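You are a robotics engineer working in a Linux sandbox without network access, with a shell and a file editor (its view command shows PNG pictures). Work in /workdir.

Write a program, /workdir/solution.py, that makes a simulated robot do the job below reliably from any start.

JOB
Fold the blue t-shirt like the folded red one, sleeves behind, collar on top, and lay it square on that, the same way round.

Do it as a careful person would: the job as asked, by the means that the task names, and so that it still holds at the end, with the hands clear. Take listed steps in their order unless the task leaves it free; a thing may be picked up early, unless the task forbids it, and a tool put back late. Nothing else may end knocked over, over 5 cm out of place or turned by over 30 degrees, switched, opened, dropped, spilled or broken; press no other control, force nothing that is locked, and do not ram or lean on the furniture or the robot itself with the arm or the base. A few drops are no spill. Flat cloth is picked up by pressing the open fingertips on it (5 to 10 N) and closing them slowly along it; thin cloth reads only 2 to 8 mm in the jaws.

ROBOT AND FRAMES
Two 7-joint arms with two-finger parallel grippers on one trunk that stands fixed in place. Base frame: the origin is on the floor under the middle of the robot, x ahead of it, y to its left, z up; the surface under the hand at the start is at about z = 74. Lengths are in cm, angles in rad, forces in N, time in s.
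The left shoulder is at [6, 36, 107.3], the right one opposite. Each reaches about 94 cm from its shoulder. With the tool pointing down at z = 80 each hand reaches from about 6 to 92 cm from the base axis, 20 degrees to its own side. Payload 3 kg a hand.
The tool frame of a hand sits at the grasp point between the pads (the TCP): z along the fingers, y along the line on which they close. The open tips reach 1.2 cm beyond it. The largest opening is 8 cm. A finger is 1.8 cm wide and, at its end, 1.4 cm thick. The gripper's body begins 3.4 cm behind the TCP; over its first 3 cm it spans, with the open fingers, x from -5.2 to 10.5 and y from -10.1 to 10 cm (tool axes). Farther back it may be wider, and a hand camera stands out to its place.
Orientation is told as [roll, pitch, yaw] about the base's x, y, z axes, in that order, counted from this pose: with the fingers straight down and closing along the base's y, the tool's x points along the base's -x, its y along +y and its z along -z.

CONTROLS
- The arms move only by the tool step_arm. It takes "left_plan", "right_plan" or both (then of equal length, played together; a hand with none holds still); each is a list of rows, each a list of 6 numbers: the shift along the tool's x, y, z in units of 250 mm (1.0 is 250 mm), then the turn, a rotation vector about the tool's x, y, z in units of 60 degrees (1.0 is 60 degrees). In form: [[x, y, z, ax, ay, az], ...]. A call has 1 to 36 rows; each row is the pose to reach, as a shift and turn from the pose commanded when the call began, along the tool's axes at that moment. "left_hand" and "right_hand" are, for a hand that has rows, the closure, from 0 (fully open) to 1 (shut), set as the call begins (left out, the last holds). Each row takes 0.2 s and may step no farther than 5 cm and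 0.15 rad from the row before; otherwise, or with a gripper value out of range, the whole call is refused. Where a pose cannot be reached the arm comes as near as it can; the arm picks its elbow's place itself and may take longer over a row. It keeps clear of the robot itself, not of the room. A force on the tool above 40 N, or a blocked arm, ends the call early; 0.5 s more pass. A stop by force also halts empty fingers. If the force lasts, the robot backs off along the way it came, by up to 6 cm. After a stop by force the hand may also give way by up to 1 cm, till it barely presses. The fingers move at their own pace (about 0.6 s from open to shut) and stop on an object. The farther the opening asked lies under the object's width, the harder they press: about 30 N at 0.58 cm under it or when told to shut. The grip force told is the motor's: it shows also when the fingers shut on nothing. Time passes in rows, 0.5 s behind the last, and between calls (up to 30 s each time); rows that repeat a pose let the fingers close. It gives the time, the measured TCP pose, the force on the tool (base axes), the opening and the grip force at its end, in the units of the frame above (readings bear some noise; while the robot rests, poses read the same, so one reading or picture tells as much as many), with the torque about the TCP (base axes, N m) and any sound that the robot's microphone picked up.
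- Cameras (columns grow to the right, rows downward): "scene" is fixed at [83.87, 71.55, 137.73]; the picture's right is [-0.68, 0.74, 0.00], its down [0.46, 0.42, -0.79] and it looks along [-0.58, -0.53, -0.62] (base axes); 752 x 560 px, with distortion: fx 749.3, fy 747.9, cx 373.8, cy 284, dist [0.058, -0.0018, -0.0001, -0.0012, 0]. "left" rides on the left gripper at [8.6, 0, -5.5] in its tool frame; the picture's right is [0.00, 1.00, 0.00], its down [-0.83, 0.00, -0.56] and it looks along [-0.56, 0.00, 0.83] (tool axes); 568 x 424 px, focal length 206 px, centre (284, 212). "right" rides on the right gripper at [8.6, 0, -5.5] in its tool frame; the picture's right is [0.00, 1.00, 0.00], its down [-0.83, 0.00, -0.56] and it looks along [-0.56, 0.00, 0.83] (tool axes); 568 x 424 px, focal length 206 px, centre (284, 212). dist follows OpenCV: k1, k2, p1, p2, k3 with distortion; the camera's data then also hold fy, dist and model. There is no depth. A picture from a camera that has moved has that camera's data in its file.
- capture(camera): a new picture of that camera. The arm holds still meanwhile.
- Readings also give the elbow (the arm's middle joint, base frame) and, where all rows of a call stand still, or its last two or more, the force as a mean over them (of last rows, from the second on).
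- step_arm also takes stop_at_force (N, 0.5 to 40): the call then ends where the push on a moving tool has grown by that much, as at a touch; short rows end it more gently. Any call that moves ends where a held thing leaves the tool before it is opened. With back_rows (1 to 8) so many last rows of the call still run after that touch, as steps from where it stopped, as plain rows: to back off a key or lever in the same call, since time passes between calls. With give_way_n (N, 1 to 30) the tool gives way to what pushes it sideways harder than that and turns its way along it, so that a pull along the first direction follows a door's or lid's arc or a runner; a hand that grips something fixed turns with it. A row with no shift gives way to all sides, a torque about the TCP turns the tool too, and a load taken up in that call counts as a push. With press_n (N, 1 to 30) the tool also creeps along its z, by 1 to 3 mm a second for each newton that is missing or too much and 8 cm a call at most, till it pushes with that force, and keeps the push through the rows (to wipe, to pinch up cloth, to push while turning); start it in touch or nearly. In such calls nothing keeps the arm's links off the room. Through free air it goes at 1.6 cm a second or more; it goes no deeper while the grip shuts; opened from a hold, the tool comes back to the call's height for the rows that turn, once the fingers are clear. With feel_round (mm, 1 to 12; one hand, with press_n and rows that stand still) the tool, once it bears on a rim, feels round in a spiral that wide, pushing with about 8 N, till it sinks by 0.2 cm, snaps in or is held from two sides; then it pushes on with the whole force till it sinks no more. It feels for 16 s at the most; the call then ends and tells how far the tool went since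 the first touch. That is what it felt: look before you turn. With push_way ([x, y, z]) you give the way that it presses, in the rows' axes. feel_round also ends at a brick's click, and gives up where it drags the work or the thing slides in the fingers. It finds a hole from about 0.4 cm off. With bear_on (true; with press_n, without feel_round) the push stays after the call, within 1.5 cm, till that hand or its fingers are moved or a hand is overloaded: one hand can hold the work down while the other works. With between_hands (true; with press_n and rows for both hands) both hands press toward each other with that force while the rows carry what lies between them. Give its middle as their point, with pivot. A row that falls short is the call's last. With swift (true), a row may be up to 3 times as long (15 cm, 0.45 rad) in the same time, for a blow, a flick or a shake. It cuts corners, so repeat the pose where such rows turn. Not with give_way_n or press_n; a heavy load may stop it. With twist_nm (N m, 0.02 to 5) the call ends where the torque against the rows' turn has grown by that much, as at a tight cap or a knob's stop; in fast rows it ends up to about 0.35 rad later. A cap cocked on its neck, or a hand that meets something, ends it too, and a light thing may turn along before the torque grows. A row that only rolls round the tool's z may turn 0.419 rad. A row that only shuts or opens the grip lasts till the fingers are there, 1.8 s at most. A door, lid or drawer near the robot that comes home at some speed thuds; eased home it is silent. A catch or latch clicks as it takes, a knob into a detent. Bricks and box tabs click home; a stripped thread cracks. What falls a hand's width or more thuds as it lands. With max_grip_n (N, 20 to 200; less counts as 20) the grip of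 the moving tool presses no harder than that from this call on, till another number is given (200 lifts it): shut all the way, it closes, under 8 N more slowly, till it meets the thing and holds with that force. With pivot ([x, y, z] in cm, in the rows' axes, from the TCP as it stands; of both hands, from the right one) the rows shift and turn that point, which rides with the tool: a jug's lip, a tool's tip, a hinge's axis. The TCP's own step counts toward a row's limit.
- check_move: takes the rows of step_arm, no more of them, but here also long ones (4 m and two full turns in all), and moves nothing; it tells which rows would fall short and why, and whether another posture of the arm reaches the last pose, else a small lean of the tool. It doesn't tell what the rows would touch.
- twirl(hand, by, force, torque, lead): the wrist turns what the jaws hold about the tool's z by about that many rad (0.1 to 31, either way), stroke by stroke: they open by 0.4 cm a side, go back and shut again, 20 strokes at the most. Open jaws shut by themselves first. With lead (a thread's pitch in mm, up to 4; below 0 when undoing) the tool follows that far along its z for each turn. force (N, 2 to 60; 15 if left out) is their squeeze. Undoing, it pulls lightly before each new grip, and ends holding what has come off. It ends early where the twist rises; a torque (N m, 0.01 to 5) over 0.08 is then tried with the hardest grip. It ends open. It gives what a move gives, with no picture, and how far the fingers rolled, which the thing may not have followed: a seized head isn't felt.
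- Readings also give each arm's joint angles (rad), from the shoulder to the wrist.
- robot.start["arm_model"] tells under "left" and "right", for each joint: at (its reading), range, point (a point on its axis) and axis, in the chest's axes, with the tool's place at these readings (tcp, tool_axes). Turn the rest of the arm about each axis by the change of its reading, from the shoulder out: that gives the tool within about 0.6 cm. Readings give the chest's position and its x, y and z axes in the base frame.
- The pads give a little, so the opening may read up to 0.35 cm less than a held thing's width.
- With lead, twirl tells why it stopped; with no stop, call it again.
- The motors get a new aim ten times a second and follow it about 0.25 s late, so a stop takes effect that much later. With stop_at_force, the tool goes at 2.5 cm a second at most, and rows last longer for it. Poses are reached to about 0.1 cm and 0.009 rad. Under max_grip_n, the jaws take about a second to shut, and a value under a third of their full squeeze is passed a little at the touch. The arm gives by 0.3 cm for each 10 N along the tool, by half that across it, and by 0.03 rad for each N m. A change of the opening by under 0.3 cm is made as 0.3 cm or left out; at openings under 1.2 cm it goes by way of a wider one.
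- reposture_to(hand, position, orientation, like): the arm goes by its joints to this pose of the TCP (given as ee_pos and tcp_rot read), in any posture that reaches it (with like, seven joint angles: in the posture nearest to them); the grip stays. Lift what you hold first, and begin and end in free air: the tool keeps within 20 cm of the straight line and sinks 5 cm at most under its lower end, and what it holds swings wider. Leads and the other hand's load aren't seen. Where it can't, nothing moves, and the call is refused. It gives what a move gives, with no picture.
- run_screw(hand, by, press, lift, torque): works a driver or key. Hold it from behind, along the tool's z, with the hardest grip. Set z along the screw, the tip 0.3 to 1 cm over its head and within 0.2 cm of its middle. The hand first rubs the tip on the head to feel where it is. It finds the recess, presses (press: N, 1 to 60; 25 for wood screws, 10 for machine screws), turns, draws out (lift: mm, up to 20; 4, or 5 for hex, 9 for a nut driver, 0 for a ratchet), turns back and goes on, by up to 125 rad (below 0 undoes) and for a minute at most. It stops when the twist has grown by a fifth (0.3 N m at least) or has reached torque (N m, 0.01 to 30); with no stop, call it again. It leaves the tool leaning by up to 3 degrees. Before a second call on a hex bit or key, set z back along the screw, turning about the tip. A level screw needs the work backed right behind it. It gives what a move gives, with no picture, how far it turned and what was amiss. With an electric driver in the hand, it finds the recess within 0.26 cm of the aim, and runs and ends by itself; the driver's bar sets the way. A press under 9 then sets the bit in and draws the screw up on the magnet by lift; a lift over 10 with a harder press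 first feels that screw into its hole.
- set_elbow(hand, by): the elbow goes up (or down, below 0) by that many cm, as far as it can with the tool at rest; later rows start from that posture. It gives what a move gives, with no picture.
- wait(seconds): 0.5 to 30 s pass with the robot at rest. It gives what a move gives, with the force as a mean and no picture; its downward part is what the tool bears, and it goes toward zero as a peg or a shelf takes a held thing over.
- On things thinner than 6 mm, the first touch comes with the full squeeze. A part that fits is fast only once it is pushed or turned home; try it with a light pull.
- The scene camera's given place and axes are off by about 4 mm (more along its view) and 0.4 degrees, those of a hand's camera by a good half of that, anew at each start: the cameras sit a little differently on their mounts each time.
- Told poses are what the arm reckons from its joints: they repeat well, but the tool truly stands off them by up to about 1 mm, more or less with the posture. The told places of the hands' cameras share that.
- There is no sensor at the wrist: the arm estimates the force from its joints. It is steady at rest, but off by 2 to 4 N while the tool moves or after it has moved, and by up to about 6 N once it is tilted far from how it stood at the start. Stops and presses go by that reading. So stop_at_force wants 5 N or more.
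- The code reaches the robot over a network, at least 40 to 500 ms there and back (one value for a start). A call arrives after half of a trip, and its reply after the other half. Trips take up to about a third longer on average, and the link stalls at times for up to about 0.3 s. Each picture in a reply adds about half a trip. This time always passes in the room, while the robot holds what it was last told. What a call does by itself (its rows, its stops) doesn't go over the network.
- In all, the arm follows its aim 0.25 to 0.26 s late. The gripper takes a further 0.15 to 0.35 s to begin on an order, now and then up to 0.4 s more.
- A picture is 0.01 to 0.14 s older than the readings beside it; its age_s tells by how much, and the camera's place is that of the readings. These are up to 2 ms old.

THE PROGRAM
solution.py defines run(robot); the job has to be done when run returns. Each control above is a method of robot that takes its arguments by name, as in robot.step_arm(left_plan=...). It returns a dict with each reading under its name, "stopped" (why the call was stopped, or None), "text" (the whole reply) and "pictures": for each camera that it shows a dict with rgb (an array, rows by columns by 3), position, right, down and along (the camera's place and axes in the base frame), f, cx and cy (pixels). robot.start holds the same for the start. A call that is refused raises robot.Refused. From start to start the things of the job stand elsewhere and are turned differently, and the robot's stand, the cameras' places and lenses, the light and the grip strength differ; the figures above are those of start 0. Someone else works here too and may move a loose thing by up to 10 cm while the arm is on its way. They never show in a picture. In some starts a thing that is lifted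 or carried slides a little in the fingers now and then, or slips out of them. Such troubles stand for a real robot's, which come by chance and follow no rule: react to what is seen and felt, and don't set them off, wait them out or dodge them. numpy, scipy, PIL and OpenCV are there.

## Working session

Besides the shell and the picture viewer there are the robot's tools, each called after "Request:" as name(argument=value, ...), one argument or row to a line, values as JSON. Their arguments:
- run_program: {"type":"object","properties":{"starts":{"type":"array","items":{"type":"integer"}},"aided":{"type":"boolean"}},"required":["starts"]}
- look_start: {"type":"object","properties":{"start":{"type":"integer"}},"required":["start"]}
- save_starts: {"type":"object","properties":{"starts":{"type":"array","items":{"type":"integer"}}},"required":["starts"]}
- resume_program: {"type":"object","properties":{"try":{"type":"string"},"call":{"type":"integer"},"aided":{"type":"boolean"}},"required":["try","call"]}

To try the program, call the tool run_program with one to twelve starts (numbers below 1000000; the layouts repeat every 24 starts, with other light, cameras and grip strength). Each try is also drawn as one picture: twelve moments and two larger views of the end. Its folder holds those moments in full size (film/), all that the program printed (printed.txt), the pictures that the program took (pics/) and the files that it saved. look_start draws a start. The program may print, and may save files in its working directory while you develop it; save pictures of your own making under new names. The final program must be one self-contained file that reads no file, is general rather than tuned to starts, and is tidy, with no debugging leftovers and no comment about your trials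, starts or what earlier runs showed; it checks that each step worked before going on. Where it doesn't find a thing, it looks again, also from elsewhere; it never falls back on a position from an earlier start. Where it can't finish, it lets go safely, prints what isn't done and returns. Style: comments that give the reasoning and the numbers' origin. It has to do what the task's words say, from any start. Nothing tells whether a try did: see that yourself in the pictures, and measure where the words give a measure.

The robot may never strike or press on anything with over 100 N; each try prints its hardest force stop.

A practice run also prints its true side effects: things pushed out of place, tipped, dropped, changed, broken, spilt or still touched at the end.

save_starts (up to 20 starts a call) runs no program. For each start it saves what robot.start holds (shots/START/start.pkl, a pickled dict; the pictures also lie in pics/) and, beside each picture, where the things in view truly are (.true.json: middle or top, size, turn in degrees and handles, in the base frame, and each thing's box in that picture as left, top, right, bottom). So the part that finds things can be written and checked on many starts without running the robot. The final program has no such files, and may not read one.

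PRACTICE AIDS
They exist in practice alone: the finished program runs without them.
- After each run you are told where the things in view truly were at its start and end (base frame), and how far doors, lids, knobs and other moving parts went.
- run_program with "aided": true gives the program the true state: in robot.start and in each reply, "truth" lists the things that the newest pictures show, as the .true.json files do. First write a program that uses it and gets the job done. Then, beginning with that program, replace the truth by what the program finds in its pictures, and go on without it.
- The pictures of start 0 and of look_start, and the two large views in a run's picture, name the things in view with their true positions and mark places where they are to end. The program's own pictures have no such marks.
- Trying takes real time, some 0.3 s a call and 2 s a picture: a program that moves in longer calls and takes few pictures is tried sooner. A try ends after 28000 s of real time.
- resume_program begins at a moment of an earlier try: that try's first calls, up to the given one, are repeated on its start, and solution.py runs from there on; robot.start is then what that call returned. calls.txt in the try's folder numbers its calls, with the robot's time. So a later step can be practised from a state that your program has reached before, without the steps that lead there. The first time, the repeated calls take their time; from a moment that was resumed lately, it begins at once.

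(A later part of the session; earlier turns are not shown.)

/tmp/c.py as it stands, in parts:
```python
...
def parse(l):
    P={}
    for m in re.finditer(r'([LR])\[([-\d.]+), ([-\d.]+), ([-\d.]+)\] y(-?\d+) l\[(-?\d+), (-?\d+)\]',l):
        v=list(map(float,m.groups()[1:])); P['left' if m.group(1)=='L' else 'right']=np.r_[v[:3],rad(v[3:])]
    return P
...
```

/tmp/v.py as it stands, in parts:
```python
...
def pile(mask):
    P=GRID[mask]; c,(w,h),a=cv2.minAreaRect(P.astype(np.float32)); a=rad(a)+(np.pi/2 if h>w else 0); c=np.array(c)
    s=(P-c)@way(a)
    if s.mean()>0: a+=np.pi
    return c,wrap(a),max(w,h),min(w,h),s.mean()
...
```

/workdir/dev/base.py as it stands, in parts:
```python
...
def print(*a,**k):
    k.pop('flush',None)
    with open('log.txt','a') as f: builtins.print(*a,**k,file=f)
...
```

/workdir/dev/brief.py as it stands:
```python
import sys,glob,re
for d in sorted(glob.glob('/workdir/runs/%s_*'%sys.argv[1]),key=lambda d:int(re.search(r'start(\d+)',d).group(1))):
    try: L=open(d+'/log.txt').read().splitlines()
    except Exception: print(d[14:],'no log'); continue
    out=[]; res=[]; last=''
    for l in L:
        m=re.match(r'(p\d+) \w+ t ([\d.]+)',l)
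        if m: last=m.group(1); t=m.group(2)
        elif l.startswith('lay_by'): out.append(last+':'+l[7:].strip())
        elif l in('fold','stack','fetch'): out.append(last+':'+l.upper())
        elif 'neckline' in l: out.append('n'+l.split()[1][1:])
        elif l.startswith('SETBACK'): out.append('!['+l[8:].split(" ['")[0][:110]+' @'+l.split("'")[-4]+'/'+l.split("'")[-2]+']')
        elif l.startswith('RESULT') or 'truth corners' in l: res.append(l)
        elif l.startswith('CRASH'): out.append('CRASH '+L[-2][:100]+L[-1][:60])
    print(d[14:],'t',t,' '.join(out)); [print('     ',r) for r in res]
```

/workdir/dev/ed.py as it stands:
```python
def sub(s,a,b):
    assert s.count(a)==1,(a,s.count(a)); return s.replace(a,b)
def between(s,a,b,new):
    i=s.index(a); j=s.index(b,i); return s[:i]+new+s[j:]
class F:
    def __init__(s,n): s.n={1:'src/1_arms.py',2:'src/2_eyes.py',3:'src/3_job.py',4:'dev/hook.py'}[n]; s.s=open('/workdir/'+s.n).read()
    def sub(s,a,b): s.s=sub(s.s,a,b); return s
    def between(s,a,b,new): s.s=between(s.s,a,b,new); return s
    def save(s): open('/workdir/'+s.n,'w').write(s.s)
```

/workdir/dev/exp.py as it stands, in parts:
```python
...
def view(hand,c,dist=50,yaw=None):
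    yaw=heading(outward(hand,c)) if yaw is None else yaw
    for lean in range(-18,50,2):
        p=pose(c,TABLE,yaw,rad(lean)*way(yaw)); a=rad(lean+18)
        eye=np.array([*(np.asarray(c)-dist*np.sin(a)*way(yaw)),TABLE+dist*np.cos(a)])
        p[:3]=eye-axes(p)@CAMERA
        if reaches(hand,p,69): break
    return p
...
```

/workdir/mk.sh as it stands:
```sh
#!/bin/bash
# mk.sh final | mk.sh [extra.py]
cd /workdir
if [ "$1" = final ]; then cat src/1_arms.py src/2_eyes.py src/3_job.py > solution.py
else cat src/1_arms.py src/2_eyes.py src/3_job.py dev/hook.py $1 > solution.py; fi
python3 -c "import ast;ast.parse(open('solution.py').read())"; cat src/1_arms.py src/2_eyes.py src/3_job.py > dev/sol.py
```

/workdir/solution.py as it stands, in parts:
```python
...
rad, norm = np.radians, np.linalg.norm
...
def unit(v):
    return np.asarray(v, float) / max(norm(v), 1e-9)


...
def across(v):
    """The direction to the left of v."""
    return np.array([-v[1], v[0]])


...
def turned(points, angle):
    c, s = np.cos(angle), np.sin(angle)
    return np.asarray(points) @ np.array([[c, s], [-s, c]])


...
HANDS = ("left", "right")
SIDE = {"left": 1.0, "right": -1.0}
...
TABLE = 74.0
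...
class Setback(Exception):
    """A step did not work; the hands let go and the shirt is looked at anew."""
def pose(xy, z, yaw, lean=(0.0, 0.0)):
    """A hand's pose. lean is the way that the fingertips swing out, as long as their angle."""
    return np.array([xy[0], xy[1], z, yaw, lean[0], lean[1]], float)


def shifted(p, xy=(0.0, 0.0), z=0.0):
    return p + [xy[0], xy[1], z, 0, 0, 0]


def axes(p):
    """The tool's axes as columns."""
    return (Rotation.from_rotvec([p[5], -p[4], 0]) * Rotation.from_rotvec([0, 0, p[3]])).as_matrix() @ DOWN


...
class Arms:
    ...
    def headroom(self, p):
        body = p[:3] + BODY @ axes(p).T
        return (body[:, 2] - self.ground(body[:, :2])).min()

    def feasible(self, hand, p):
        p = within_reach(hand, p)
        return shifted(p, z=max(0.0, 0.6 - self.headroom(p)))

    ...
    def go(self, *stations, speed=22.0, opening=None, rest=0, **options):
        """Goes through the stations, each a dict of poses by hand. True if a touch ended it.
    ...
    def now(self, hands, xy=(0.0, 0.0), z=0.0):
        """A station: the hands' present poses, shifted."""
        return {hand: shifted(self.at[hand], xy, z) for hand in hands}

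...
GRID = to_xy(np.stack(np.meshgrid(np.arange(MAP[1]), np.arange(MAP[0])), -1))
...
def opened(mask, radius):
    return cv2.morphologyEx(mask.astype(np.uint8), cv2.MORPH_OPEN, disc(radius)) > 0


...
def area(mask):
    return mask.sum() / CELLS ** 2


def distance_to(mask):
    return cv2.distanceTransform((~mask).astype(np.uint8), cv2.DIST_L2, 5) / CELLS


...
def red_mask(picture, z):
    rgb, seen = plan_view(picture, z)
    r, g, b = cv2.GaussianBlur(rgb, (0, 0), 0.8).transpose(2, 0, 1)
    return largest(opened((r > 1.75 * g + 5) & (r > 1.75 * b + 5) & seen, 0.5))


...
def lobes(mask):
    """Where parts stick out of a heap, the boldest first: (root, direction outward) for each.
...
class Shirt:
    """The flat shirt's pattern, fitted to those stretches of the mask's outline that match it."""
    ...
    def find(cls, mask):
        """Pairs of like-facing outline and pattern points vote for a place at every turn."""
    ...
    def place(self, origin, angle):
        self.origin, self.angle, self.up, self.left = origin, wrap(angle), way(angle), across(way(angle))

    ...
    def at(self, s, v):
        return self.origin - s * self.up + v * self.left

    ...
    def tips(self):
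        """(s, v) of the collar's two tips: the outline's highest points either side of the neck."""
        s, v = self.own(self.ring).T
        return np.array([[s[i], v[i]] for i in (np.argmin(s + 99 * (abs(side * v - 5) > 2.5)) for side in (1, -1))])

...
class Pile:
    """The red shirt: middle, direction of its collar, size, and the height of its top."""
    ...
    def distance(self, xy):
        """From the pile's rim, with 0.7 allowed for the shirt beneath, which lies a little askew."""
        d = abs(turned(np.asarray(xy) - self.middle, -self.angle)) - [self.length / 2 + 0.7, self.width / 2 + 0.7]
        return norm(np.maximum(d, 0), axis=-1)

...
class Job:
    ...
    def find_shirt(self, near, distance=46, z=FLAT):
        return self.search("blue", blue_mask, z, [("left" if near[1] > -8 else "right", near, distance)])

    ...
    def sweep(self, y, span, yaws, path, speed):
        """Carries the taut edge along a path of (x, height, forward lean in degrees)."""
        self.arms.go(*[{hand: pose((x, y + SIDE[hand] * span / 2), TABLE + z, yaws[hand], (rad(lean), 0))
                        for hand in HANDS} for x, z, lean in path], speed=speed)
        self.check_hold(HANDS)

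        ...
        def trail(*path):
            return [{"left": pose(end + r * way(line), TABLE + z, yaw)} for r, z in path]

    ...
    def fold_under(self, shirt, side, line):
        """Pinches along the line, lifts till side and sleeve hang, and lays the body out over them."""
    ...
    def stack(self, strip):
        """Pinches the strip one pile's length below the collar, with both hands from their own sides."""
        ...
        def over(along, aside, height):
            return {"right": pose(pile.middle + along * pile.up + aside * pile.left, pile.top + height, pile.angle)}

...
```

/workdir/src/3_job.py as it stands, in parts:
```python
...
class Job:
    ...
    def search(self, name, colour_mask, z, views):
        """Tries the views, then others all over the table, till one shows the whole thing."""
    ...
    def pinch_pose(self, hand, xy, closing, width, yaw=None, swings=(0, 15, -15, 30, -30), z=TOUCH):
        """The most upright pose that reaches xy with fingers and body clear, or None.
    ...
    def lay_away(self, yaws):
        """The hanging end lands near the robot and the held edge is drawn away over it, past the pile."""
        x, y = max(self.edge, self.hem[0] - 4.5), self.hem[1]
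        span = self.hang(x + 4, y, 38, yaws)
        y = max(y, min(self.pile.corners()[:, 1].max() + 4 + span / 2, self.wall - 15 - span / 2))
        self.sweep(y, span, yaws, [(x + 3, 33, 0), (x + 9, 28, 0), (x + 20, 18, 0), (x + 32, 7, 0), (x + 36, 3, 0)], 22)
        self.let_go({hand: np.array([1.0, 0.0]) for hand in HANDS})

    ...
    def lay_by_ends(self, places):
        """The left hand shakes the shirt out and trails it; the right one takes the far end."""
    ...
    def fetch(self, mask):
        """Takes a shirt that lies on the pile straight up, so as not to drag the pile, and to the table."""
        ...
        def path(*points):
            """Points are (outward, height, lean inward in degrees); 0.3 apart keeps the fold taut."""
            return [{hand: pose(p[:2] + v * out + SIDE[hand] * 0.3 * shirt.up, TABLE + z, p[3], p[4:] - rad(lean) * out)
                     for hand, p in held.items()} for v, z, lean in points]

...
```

View /tmp/a.png

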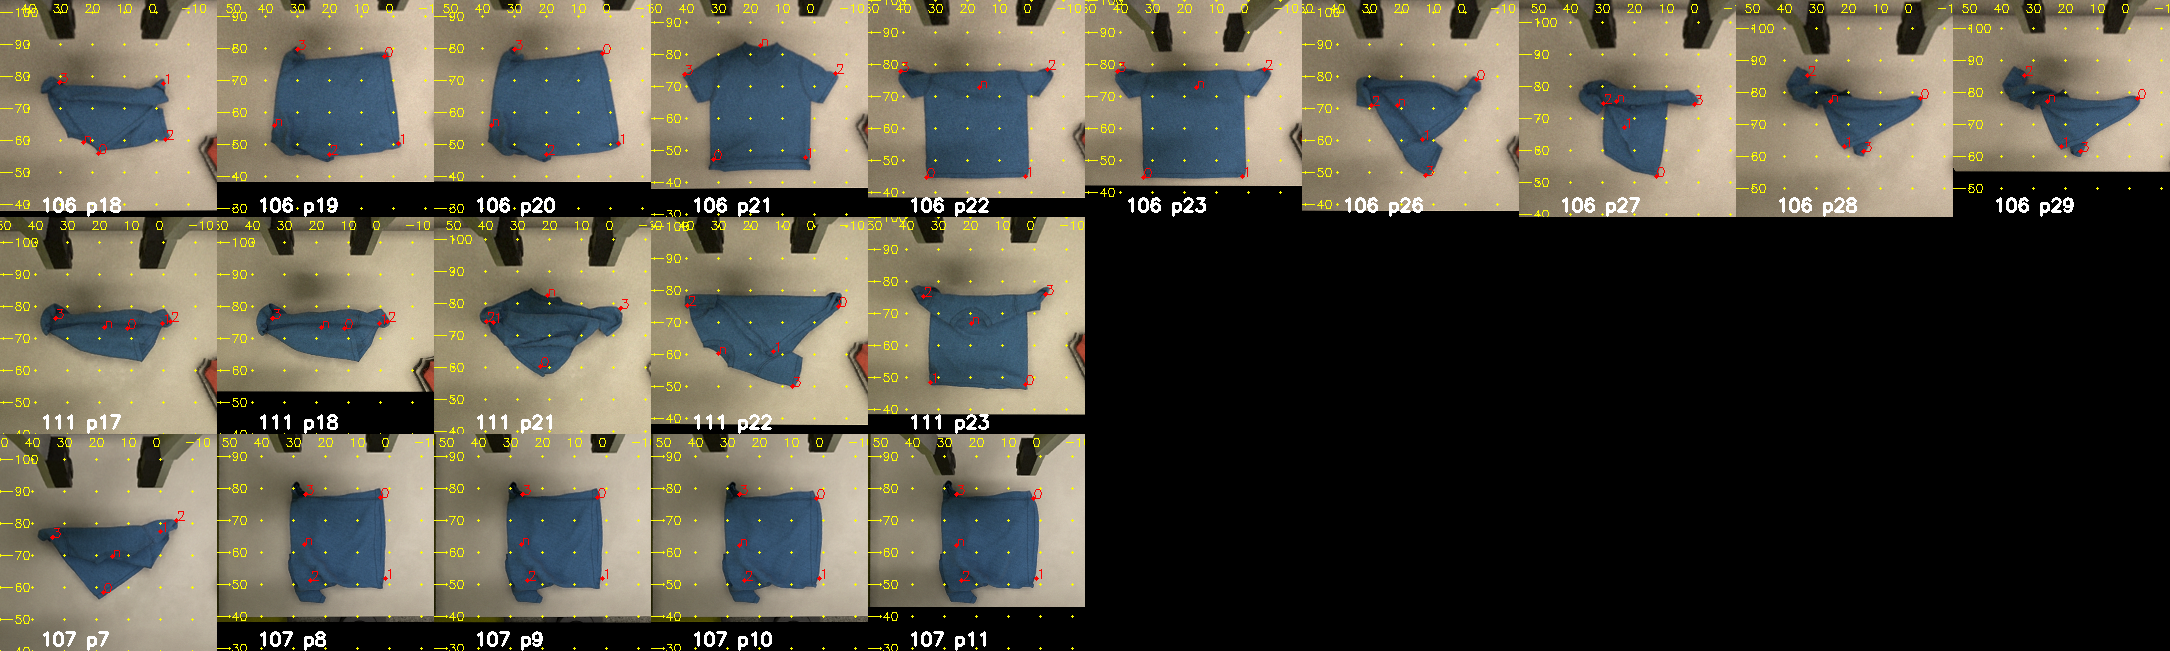

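```bash
cd /workdir && cat > /tmp/e.py <<'EOF'
import sys; sys.path.insert(0,'/workdir/dev')
from ed import F
f=F(1)
f.sub('''   and lay both on the pile with the collar on top.
''','''   lay both on the pile with the collar on top, and pat them flat.
''')
f.sub('''# From the robot's data: shoulders, table height, tool axes at zero angles, the hand camera's
# place, the corners of the gripper's body (wide along y, the camera's housing along x) and its tips.
''','''# From the robot's data: shoulders, table height, link lengths (the hand's from flange to TCP),
# tool axes at zero angles, and in tool axes the hand camera's place and the gripper's outline:
# the corners of its body (wide along y, the camera's housing along x) and its padded tips.
''')
f.sub('''20.7  # link lengths from the arm model; the hand from flange to TCP''','20.7')
f.sub('''                if all(Rotation.from_matrix(axes(p).T @ axes(q)).magnitude() < most_turn + 0.005
                       and norm(q[:3] - p[:3]) < most_shift for poses in cut.values() for p, q in zip(poses, poses[1:])):
''','''                if all(Rotation.from_matrix(axes(p).T @ axes(q)).magnitude() < most_turn + 0.005
                       and norm(q[:3] - p[:3]) < most_shift
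                       for poses in cut.values() for p, q in zip(poses, poses[1:])):
''')
f.sub('''"""In front of its own shoulder, as at the start: out of the other hand's way and view."""''','''"""In front of its own shoulder, where it is out of the other hand's way and view."""''')
f.sub('''        most_shift, most_turn = (14.9, 0.43) if speed > 24 else (4.95, 0.14)
''','''        most_shift, most_turn = (14.9, 0.43) if speed > 24 else (4.95, 0.14)  # just under step_arm's limits
''')
f.sub('''    def headroom(self, p):
''','''    def headroom(self, p):
        """How far the gripper's lowest corner is above the table or the pile."""
''')
f.sub('''    def feasible(self, hand, p):
''','''    def feasible(self, hand, p):
        """The pose, leant into reach and raised clear of what lies below."""
''')
f.save()
f=F(2)
f.sub('''    A disc of 3.5 cm radius fits into the heap's bulk but not into a sleeve or a corner.
    """
    off, middle = distance_to(opened(mask, 3.5)), GRID[mask].mean(0)
''','''    A disc of 3.5 cm radius fits into the heap's bulk but not into a sleeve or a corner.
    The heap's farthest end comes last, so that a round or a thin heap offers a place too.
    """
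    off, middle = distance_to(opened(mask, 3.5)), GRID[mask].mean(0)
    end = GRID[mask][np.argmax(norm(GRID[mask] - middle, axis=1))]
''')
f.sub('''    found = []
    for label''','''    found = [(0.0, end - 4 * unit(end - middle))]
    for label''')
f.sub('''def red_mask(picture, z):
''','''def red_mask(picture, z):
    """The factor leaves out wood and a table under warm light."""
''')
f.save()
f=F(3)
f.sub('''        views = list(views) + [("left", (58, 20), 54), ("right", (58, -25), 54), ("left", (66, 38), 50)]
''','''        views = views + list(OVERVIEWS)
''')
f.sub('''they loosen in the air
''','''they loosen in the air
# Hand, point looked at and distance of three views that together cover all the table within reach.
OVERVIEWS = (("left", (58, 20), 54), ("right", (58, -25), 54), ("left", (66, 38), 50))
''')
f.sub('''        pile = Pile(self.search("red", red_mask, Pile.top - 0.6, [("right", near, 34)]))
''','''        pile = Pile(self.search("red", red_mask, Pile.top - 0.6, [] if near is None else [("right", near, 34)]))
''')
f.sub('''if area(red) > 30 else (58, -25))''','''if area(red) > 30 else None)''')
f.sub('''        """The left hand shakes the shirt out and trails it; the right one takes the far end."""''',
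'''        """The left hand shakes the shirt out and trails it; the right one takes the far end.

        False if none of the places, each a point and the way outward, is in the left hand's reach.
        """''')
f.sub('''            raise Setback("no part of the shirt can be pinched")
''','''            return False
''')
f.sub('''        self.lay_away({"left": rad(-50), "right": rad(30)})
''','''        self.lay_away({"left": rad(-50), "right": rad(30)})
        return True
''')
f.between('''        """Takes a shirt that lies on the pile''','''        p = self.pinch_pose("right", xy, self.pile.up''','''        """The right hand carries the shirt to the folding place. False if it cannot be pinched.

        It is taken where it covers the pile, if it does, and straight up, so as not to drag the pile.
        """
        arms, inner = self.arms, opened(mask, 3.0)
        if not inner.any():
            return False
        inner = GRID[inner]
        xy = inner[np.argmin(norm(inner - GRID[mask].mean(0), axis=1) + 9 * self.pile.distance(inner))]
''')
f.sub('''            self.lay_by_ends(places + [(root + across(out), turned(out, rad(8))) for root, out in lobes(mask)])
''','''            places += [(root + across(out), turned(out, rad(8))) for root, out in lobes(mask)]
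            if not (self.lay_by_ends(places) or self.fetch(mask)):
                raise Setback("no part of the shirt can be pinched")
''')
f.sub('self.lays <= 6','self.lays <= 8').sub('job.lays += 2','job.lays += 3')
f.save()
EOF
python3 /tmp/e.py && ./mk.sh final && awk 'length>120{print FILENAME":"FNR": "length}' src/*.py; python3 -m pyflakes solution.py 2>&1 | head; grep -n "set_down\|def lobes" -A0 src/*.py | head -3; sed -n '/def spread/,/# ---- folding/p' src/3_job.py
```

```text
src/3_job.py:490: 123
src/3_job.py:496: 128
src/3_job.py:497: 124
python3.13: No module named pyflakes
src/2_eyes.py:101:def lobes(mask):
--
src/3_job.py:141:    def set_down(self):
    def spread(self):
        """Returns the shirt once it lies flat and face up at the place for folding.

        Whichever corner the left hand takes first, one of that side stays in it from lay to lay.
        With the wearer's right side in the left hand the shirt thus ends face up.
        """
        for _ in range(12):
            mask = self.find_shirt(self.near)
            self.near, self.lays = self.hem + (19, 0), self.lays + 1
            if (self.pile.distance(GRID[mask]) == 0).mean() > 0.3 and self.fetch(mask):
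                continue
            shirt, places, hopeful = Shirt.find(mask), [], self.lays <= 8 and area(mask) > 500
            after_hem, self.by_hem = self.by_hem, False
            if shirt.is_flat():
                side = 1 if self.face_up(shirt) else -1
                if side == 1 and self.in_place(shirt):
                    return shirt
                if hopeful and self.lay_by_hem(shirt.hem_corner(side), shirt.hem_corner(-side), shirt.up):
                    continue
                out, corner = side * shirt.left, unit(side * shirt.left - shirt.up)
                places = [(shirt.extreme(shirt.at(13, 0) + 20 * out, out, 6) - 2 * out, out),
                          (shirt.hem_corner(side) - 2 * corner, corner)]
            elif hopeful and self.lay_further(mask, after_hem):
                continue
            if not places:
                mask = self.find_shirt(GRID[mask].mean(0), 36, HEAP)
            places += [(root + across(out), turned(out, rad(8))) for root, out in lobes(mask)]
            if not (self.lay_by_ends(places) or self.fetch(mask)):
                raise Setback("no part of the shirt can be pinched")
        raise Setback("the shirt did not come to lie flat")

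    # ---- folding
```

```bash
cd /workdir && cat > /tmp/e.py <<'EOF'
import sys; sys.path.insert(0,'/workdir/dev')
from ed import F
f=F(3)
f.sub('''            arms.go(*[over(half - back, z, 0.7) for back, z in ((0, 21), (2, 18), (6, 15), (11, 11.5), (16, 7))], speed=12)
''','''            path = (0, 21), (2, 18), (6, 15), (11, 11.5), (16, 7)
            arms.go(*[over(half - back, z, 0.7) for back, z in path], speed=12)
''')
f.between('''        arms.go(*[{hand: shifted(arms.at[hand], SIDE[hand] * apart''','''    def stack(''','''        # The open fingers slide off the fold backward, which draws their pleats out, then up and apart.
        path = (0, 0, 0), (0, 0, 0), (1.5, 0, 0), (3, 0, 0.5), (4, 1, 3), (4, 3, 7), (4, 9, 11)
        arms.go(*[{hand: shifted(arms.at[hand], SIDE[hand] * apart * self.pile.left - back * self.pile.up, z)
                   for hand in HANDS} for back, apart, z in path], opening=5)

''')
f.sub('''            """Points are (outward, height, lean inward in degrees); 0.3 apart keeps the fold taut."""
            return [{hand: pose(p[:2] + v * out + SIDE[hand] * 0.3 * shirt.up, TABLE + z, p[3], p[4:] - rad(lean) * out)
                     for hand, p in held.items()} for v, z, lean in points]

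''','''            """Points are (outward, height, lean inward in degrees); 0.3 apart keeps the fold taut."""
            return [{hand: pose(p[:2] + v * out + SIDE[hand] * 0.3 * shirt.up, TABLE + z, p[3], p[4:] - rad(lean) * out)
                     for hand, p in held.items()} for v, z, lean in points]

        # The sleeve ends 15.5 beyond the line, so it hangs free at 16.5. Going inward leaves the body in place.
''')
f.sub('''        self.sweep(y, span, yaws, [(x + 3, 33, 0),''','''        # Each cm that the hands sink they also draw away, so the cloth neither piles up nor drags.
        self.sweep(y, span, yaws, [(x + 3, 33, 0),''')
f.sub('''        arms.go(arms.now(["left"], z=16), *trail((-4, 54)))
''','''        # At 54 the longest diagonal hangs free; two jerks shake out what is caught in itself.
        arms.go(arms.now(["left"], z=16), *trail((-4, 54)))
''')
f.sub('''        arms.go(*trail((max(-37, (self.edge - 2 - end[0]) / max(np.cos(line), 0.1)), 11)), speed=20)
''','''        to_edge = (end[0] - self.edge) / max(np.cos(line), 0.1)
        arms.go(*trail((-min(37, to_edge + 2), 11)), speed=20)
''')
f.sub('''        for _ in range(12):
            mask = self.find_shirt(self.near)
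''','''        for _ in range(12):  # a heap takes two to five lays
            mask = self.find_shirt(self.near)
''')
f.sub('''            shirt, places, hopeful = Shirt.find(mask), [], self.lays <= 8 and area(mask) > 500
''','''            # A shirt that shows under a third of itself, or that eight lays left crumpled, is shaken out anew.
            shirt, places, hopeful = Shirt.find(mask), [], self.lays <= 8 and area(mask) > 500
''')
f.sub('''        shirt = self.fold_under(shirt, 1, line + np.clip''','''        # The second fold makes up for the first one's error, as far as the collar stays in the middle.
        shirt = self.fold_under(shirt, 1, line + np.clip''')
f.save()
EOF
python3 /tmp/e.py && ./mk.sh final && awk 'length>120{print FILENAME":"FNR": "length}' src/*.py; python3 - <<'EOF'
import ast,collections
t=ast.parse(open('/workdir/solution.py').read())
uses=collections.Counter(); defs=[]
for n in ast.walk(t):
    if isinstance(n,ast.Name) and isinstance(n.ctx,ast.Load): uses[n.id]+=1
    if isinstance(n,ast.Attribute) and isinstance(n.ctx,ast.Load): uses[n.attr]+=1
    if isinstance(n,(ast.FunctionDef,ast.ClassDef)): defs.append(n.name)
    if isinstance(n,ast.Name) and isinstance(n.ctx,ast.Store): defs.append(n.id)
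    if isinstance(n,ast.Attribute) and isinstance(n.ctx,ast.Store): defs.append(n.attr)
    if isinstance(n,ast.arg): defs.append(n.arg)
print(sorted({d for d in defs if not uses[d]}))
EOF
./mk.sh
```

```text
['_', '__init__']
```

Request:
run_program(
  starts=[107,112,69,71,115,116,117,118,119,120,106,111],
  aided=true,
)

```text
start 107: the program ran to its end; ended at 259 s after 128 calls; force stops 0; side effects: none; picture: runs/061_start107/film.png
truly, at the start (base frame, cm): blue t-shirt middle [64.8, 3.3, 76.8], its own corners (two of the hem, then the upper outer ends) [[62.5, -1.3, 74.2], [61.6, 4.8, 74.2], [57.3, 4.8, 75.0], [69.2, -2.0, 74.1]], the middle of its top edge [69.1, 7.8, 75.5], 20% lying open; folded red t-shirt middle [64.7, -31.8, 77.1], turned -116.0 degrees; folded cream t-shirt middle [65.6, -31.4, 75.0], turned -119.0 degrees
truly, at the end (base frame, cm): blue t-shirt middle [64.6, -31.0, 79.3], its own corners (two of the hem, then the upper outer ends) [[75.1, -27.4, 79.2], [71.0, -36.7, 79.1], [69.1, -29.9, 79.3], [71.2, -32.9, 80.1]], the middle of its top edge [74.5, -37.8, 78.2], 31% lying open; folded red t-shirt middle [64.7, -31.8, 77.1], turned -116.0 degrees; folded cream t-shirt middle [65.6, -31.4, 75.0], turned -119.0 degrees
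Done: the blue shirt lies folded on the red one.

start 112: the program ran to its end; ended at 384 s after 156 calls; force stops 0; side effects: none; picture: runs/061_start112/film.png
truly, at the start (base frame, cm): blue t-shirt middle [56.6, 3.7, 76.8], its own corners (two of the hem, then the upper outer ends) [[52.4, 0.8, 74.2], [54.5, 6.5, 74.2], [50.7, 8.6, 75.0], [58.0, -3.0, 74.1]], the middle of its top edge [62.6, 5.7, 75.5], 20% lying open; folded red t-shirt middle [61.4, -25.4, 77.1], turned -91.0 degrees; folded cream t-shirt middle [62.4, -25.2, 75.0], turned -93.0 degrees
truly, at the end (base frame, cm): blue t-shirt middle [60.7, -25.5, 79.3], its own corners (two of the hem, then the upper outer ends) [[67.5, -22.1, 78.9], [67.6, -28.6, 78.8], [68.0, -25.8, 78.5], [66.5, -23.5, 78.7]], the middle of its top edge [72.4, -24.9, 78.4], 30% lying open; folded red t-shirt middle [61.4, -25.4, 77.1], turned -91.0 degrees; folded cream t-shirt middle [62.4, -25.2, 75.0], turned -93.0 degrees
Done: the blue shirt lies folded on the red one.

start 69: the program ran to its end; ended at 300 s after 129 calls; force stops 0; side effects: none; picture: runs/061_start69/film.png
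truly, at the start (base frame, cm): blue t-shirt middle [64.7, 4.1, 76.8], its own corners (two of the hem, then the upper outer ends) [[60.4, 1.3, 74.2], [62.8, 7.0, 74.2], [59.1, 9.3, 75.0], [65.8, -2.7, 74.1]], the middle of its top edge [70.8, 5.7, 75.5], 20% lying open; folded red t-shirt middle [69.5, -20.1, 77.1], turned -110.0 degrees; folded cream t-shirt middle [70.4, -19.9, 75.0], turned -112.0 degrees
truly, at the end (base frame, cm): blue t-shirt middle [69.4, -20.5, 79.3], its own corners (two of the hem, then the upper outer ends) [[75.5, -20.6, 79.3], [75.0, -27.0, 78.3], [74.3, -20.0, 79.7], [72.5, -24.7, 79.9]], the middle of its top edge [80.9, -24.6, 77.5], 29% lying open; folded red t-shirt middle [69.5, -20.1, 77.1], turned -110.0 degrees; folded cream t-shirt middle [70.4, -19.9, 75.0], turned -112.0 degrees
Done: the blue shirt lies folded on the red one.

start 71: the program ran to its end; ended at 390 s after 159 calls; force stops 0; side effects: none; picture: runs/061_start71/film.png
truly, at the start (base frame, cm): blue t-shirt middle [72.4, 11.4, 76.8], its own corners (two of the hem, then the upper outer ends) [[67.6, 9.7, 74.2], [71.1, 14.7, 74.2], [67.9, 17.7, 75.0], [72.0, 4.6, 74.1]], the middle of its top edge [78.6, 11.7, 75.5], 20% lying open; folded red t-shirt middle [78.7, -26.4, 77.1], turned -87.0 degrees; folded cream t-shirt middle [79.8, -25.8, 75.0], turned -89.0 degrees
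truly, at the end (base frame, cm): blue t-shirt middle [78.1, -26.6, 79.3], its own corners (two of the hem, then the upper outer ends) [[87.2, -23.7, 79.2], [86.3, -31.5, 78.4], [83.0, -25.4, 79.1], [84.1, -29.1, 79.5]], the middle of its top edge [89.7, -25.4, 78.4], 29% lying open
Done: the blue shirt lies folded on the red one.

start 115: the program ran to its end; ended at 262 s after 128 calls; force stops 0; side effects: none; picture: runs/061_start115/film.png
truly, at the start (base frame, cm): blue t-shirt middle [60.0, -2.8, 76.8], its own corners (two of the hem, then the upper outer ends) [[56.2, -6.3, 74.2], [57.5, -0.3, 74.2], [53.5, 1.2, 75.0], [62.3, -9.3, 74.1]], the middle of its top edge [65.6, -0.1, 75.5], 20% lying open; folded red t-shirt middle [49.9, -36.1, 77.1], turned -79.0 degrees; folded cream t-shirt middle [51.0, -34.9, 75.0], turned -82.0 degrees
truly, at the end (base frame, cm): blue t-shirt middle [49.4, -36.2, 79.4], its own corners (two of the hem, then the upper outer ends) [[56.2, -32.2, 78.3], [57.1, -36.4, 78.8], [55.8, -33.7, 78.9], [55.7, -38.2, 80.3]], the middle of its top edge [60.7, -34.1, 78.3], 29% lying open; folded red t-shirt middle [49.9, -36.1, 77.1], turned -79.0 degrees; folded cream t-shirt middle [51.0, -34.9, 75.0], turned -82.0 degrees
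Done: the blue shirt lies folded on the red one.

start 116: the program ran to its end; ended at 262 s after 128 calls; force stops 0; side effects: none; picture: runs/061_start116/film.png
truly, at the start (base frame, cm): blue t-shirt middle [67.3, 4.5, 76.8], its own corners (two of the hem, then the upper outer ends) [[62.7, 2.3, 74.2], [65.7, 7.6, 74.2], [62.3, 10.3, 75.0], [67.5, -2.4, 74.1]], the middle of its top edge [73.5, 5.4, 75.6], 20% lying open; folded red t-shirt middle [74.9, -25.9, 77.1], turned -94.0 degrees; folded cream t-shirt middle [75.9, -26.0, 75.0], turned -96.0 degrees
truly, at the end (base frame, cm): blue t-shirt middle [74.2, -26.1, 79.3], its own corners (two of the hem, then the upper outer ends) [[83.4, -22.1, 78.9], [81.4, -30.7, 78.7], [81.5, -24.7, 78.7], [79.1, -29.7, 80.3]], the middle of its top edge [86.1, -26.7, 78.3], 29% lying open; folded red t-shirt middle [74.9, -25.9, 77.1], turned -94.0 degrees
Done: the blue shirt lies folded on the red one.

start 117: the program ran to its end; ended at 290 s after 129 calls; force stops 0; side effects: none; picture: runs/061_start117/film.png
truly, at the start (base frame, cm): blue t-shirt middle [64.7, 4.1, 76.8], its own corners (two of the hem, then the upper outer ends) [[60.4, 1.3, 74.2], [62.8, 7.0, 74.2], [59.1, 9.3, 75.0], [65.8, -2.7, 74.1]], the middle of its top edge [70.8, 5.7, 75.5], 20% lying open; folded red t-shirt middle [69.5, -20.1, 77.1], turned -110.0 degrees; folded cream t-shirt middle [70.4, -19.9, 75.0], turned -112.0 degrees
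truly, at the end (base frame, cm): blue t-shirt middle [69.7, -19.8, 79.3], its own corners (two of the hem, then the upper outer ends) [[76.3, -20.6, 78.6], [74.3, -25.5, 78.5], [74.0, -20.7, 79.4], [76.0, -24.7, 79.1]], the middle of its top edge [81.2, -22.8, 77.6], 30% lying open; folded red t-shirt middle [69.5, -20.1, 77.1], turned -110.0 degrees; folded cream t-shirt middle [70.4, -19.9, 75.0], turned -112.0 degrees
Done: the blue shirt lies folded on the red one.

start 118: the program ran to its end; ended at 287 s after 142 calls; force stops 0; side effects: none; picture: runs/061_start118/film.png
truly, at the start (base frame, cm): blue t-shirt middle [61.9, -2.4, 76.8], its own corners (two of the hem, then the upper outer ends) [[57.4, -5.0, 74.2], [60.1, 0.6, 74.2], [56.5, 3.0, 75.0], [62.7, -9.3, 74.1]], the middle of its top edge [68.0, -1.1, 75.5], 20% lying open; folded red t-shirt middle [50.1, -32.8, 77.1], turned -89.0 degrees; folded cream t-shirt middle [51.1, -32.4, 75.0], turned -91.0 degrees
truly, at the end (base frame, cm): blue t-shirt middle [49.1, -32.0, 79.5], its own corners (two of the hem, then the upper outer ends) [[56.1, -28.7, 79.5], [54.4, -39.2, 78.5], [53.8, -30.9, 79.1], [55.0, -34.7, 80.0]], the middle of its top edge [60.2, -32.0, 78.3], 28% lying open; folded red t-shirt middle [50.1, -32.8, 77.1], turned -89.0 degrees; folded cream t-shirt middle [51.1, -32.4, 75.0], turned -91.0 degrees
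Done: the blue shirt lies folded on the red one.

start 119: the program ran to its end; ended at 273 s after 128 calls; force stops 0; side effects: none; picture: runs/061_start119/film.png
truly, at the start (base frame, cm): blue t-shirt middle [72.4, 11.4, 76.8], its own corners (two of the hem, then the upper outer ends) [[67.6, 9.7, 74.2], [71.1, 14.7, 74.2], [67.9, 17.7, 75.0], [72.0, 4.6, 74.1]], the middle of its top edge [78.6, 11.7, 75.5], 20% lying open; folded red t-shirt middle [78.7, -26.4, 77.1], turned -87.0 degrees; folded cream t-shirt middle [79.8, -25.8, 75.0], turned -89.0 degrees
truly, at the end (base frame, cm): blue t-shirt middle [77.0, -26.6, 79.3], its own corners (two of the hem, then the upper outer ends) [[86.3, -21.2, 78.6], [84.5, -31.7, 79.2], [82.1, -23.7, 79.2], [82.7, -27.8, 79.6]], the middle of its top edge [88.6, -26.3, 78.4], 29% lying open
Done: the blue shirt lies folded on the red one.

start 120: the program ran to its end; ended at 285 s after 129 calls; force stops 0; side effects: none; picture: runs/061_start120/film.png
truly, at the start (base frame, cm): blue t-shirt middle [57.7, 33.6, 76.8], its own corners (two of the hem, then the upper outer ends) [[53.0, 31.4, 74.2], [56.1, 36.7, 74.2], [52.7, 39.4, 75.0], [57.9, 26.7, 74.1]], the middle of its top edge [63.9, 34.5, 75.5], 20% lying open; folded red t-shirt middle [63.0, -2.3, 77.1], turned -63.0 degrees; folded cream t-shirt middle [63.7, -1.9, 75.0], turned -65.0 degrees
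truly, at the end (base frame, cm): blue t-shirt middle [62.0, -3.9, 79.3], its own corners (two of the hem, then the upper outer ends) [[68.2, 1.8, 78.4], [71.2, -3.1, 78.8], [66.3, -0.8, 78.8], [68.9, -4.3, 79.6]], the middle of its top edge [72.7, 1.3, 78.3], 29% lying open; small power bank middle [38.8, -48.0, 75.1], turned -85.0 degrees; ink cartridge box middle [52.8, -47.0, 76.4], turned -6.0 degrees; travel mouse middle [46.8, -58.5, 75.6], turned -98.0 degrees; webcam box middle [59.8, -57.5, 76.5], turned -84.0 degrees
Done: the blue shirt lies folded on the red one.

start 106: the program ran to its end; ended at 280 s after 128 calls; force stops 0; side effects: none; picture: runs/061_start106/film.png
truly, at the start (base frame, cm): blue t-shirt middle [66.2, 1.9, 76.8], its own corners (two of the hem, then the upper outer ends) [[61.7, -0.5, 74.2], [64.5, 5.0, 74.2], [61.0, 7.5, 75.0], [66.7, -5.0, 74.1]], the middle of its top edge [72.4, 3.0, 75.5], 20% lying open; folded red t-shirt middle [53.5, -25.6, 77.1], turned -63.0 degrees; folded cream t-shirt middle [54.2, -25.1, 75.0], turned -65.0 degrees
truly, at the end (base frame, cm): blue t-shirt middle [51.9, -25.4, 79.4], its own corners (two of the hem, then the upper outer ends) [[57.4, -19.2, 79.2], [57.7, -24.3, 79.1], [56.7, -19.3, 79.5], [59.2, -25.6, 79.9]], the middle of its top edge [61.8, -19.7, 79.0], 29% lying open; folded red t-shirt middle [53.5, -25.6, 77.1], turned -63.0 degrees; folded cream t-shirt middle [54.2, -25.1, 75.0], turned -65.0 degrees
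Done: the blue shirt lies folded on the red one.

start 111: the program ran to its end; ended at 379 s after 158 calls; force stops 0; side effects: none; picture: runs/061_start111/film.png
truly, at the start (base frame, cm): blue t-shirt middle [66.2, 9.2, 76.8], its own corners (two of the hem, then the upper outer ends) [[64.1, 4.5, 74.2], [63.0, 10.6, 74.2], [58.7, 10.4, 75.0], [70.9, 4.1, 74.1]], the middle of its top edge [70.4, 13.9, 75.5], 20% lying open; folded red t-shirt middle [55.9, -23.1, 77.1], turned -64.0 degrees; folded cream t-shirt middle [56.6, -22.6, 75.0], turned -66.0 degrees
truly, at the end (base frame, cm): blue t-shirt middle [55.2, -23.0, 79.3], its own corners (two of the hem, then the upper outer ends) [[61.3, -16.2, 78.3], [66.1, -25.6, 79.5], [60.2, -20.7, 78.9], [61.4, -22.8, 79.5]], the middle of its top edge [65.2, -17.0, 78.3], 29% lying open; folded red t-shirt middle [55.9, -23.1, 77.1], turned -64.0 degrees; folded cream t-shirt middle [56.6, -22.6, 75.0], turned -66.0 degrees
Done: the blue shirt lies folded on the red one.
```

```bash
cd /workdir; python3 dev/brief.py 061 | grep -v "truth corners" | awk '/^061/{print; n=0; next} {n++; if(n==2) print}' | cut -c1-260; python3 dev/sheet.py 061 end "cols=6,S=9,half=16,z=79.2"; grep -h survey runs/061_start120/log.txt runs/059_start96/log.txt
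```

```text
061_start69 t 288.9 p4:ends p7:hem n.177 p9:FOLD p11:STACK n.188 n.183
      RESULT [] u -11.43 12.45 v -10.63 9.13 w [17.7, 19.1, 19.7] fill 0.9 red 0.0
061_start71 t 378.4 p4:ends p7:corners p8:corners p9:hem n.167 p11:FOLD p14:STACK n.126 n.147
      RESULT [] u -11.27 11.72 v -9.65 9.77 w [18.1, 18.8, 19.3] fill 0.91 red 0.0
061_start106 t 270.3 p4:ends p7:hem n.164 p9:FOLD p11:STACK n.168 n.153
      RESULT [] u -12.53 11.5 v -8.75 10.53 w [17.5, 18.6, 19.2] fill 0.89 red 0.0
061_start107 t 249.9 p4:ends p7:hem n.181 p9:FOLD p11:STACK n.155 n.165
      RESULT [] u -11.3 11.69 v -9.49 11.0 w [18.5, 19.5, 20.5] fill 0.9 red 0.0
061_start111 t 367.9 p4:ends p7:corners p8:corners p9:hem n.174 p11:FOLD p13:STACK n.172 n.168
      RESULT [] u -11.58 12.01 v -9.17 10.84 w [18.2, 19.2, 19.6] fill 0.87 red 0.0
061_start112 t 373.3 p4:ends p7:corners p8:corners p8:hem p9:corners n.163 p11:FOLD p13:STACK n.179 n.175
      RESULT [] u -12.4 11.85 v -10.25 9.75 w [18.5, 19.5, 20.0] fill 0.93 red 0.0
061_start115 t 254.4 p4:ends p7:hem n.163 p9:FOLD p11:STACK n.162 n.163
      RESULT [] u -11.75 11.68 v -10.54 10.02 w [17.9, 19.5, 20.2] fill 0.88 red 0.0
061_start116 t 252.7 p4:ends p7:hem n.171 p9:FOLD p11:STACK n.152 n.174
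      RESULT [] u -11.94 11.91 v -11.01 9.67 w [18.5, 19.1, 20.3] fill 0.88 red 0.0
061_start117 t 280.0 p4:ends p7:hem n.180 p9:FOLD p11:STACK n.166 n.170
      RESULT [] u -11.55 12.25 v -9.05 10.87 w [17.7, 19.3, 19.4] fill 0.89 red 0.0
061_start118 t 279.6 p4:ends p7:corners p8:corners p8:hem n.174 p10:FOLD p12:STACK n.175 n.185
      RESULT [] u -12.05 10.95 v -8.47 10.21 w [17.5, 18.0, 18.6] fill 0.9 red 0.0
061_start119 t 263.4 p4:ends p7:hem n.177 p9:FOLD p11:STACK n.159 n.181
      RESULT [] u -12.64 10.81 v -10.41 9.55 w [18.1, 19.4, 20.0] fill 0.9 red 0.0
061_start120 t 275.3 p4:ends p7:hem n.182 p9:FOLD p11:STACK n.178 n.189
      RESULT [] u -11.64 11.95 v -9.45 10.01 w [17.6, 18.7, 19.3] fill 0.89 red 0.0
   survey 29.5 83.75 [63.1, -2.4] 27.9 22.56 18.89 hem [33.7, 27.8]
   survey 29.75 83.75 [62.7, -2.2] 27.26 22.68 19.02 hem [33.6, 27.9]
```

View /tmp/a.png

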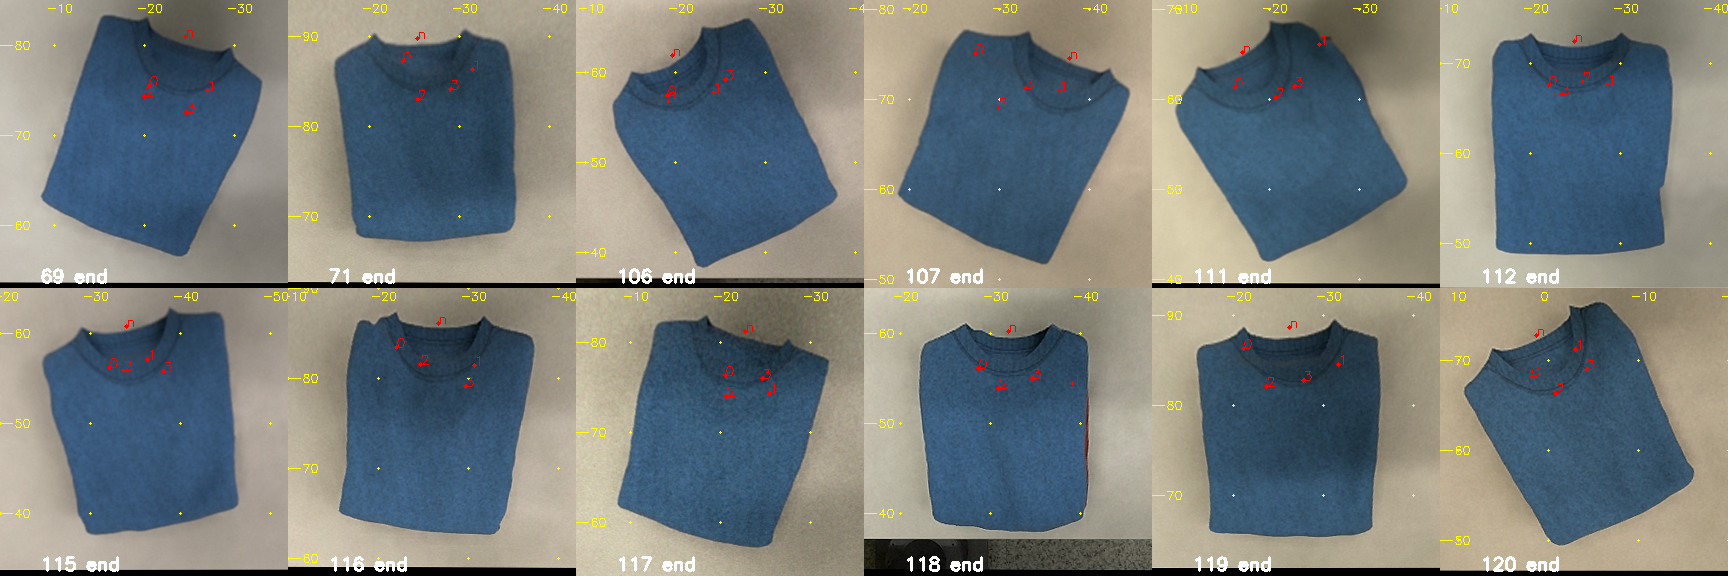

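```bash
cd /workdir && ./mk.sh final && grep -n "open(\|pickle\|truth\|import" solution.py; wc -l solution.py; cp solution.py /tmp/final_v1.py
```

```text
12:from contextlib import suppress
14:import cv2
15:import numpy as np
16:from scipy.ndimage import binary_fill_holes
17:from scipy.spatial.transform import Rotation
1152 solution.py
```

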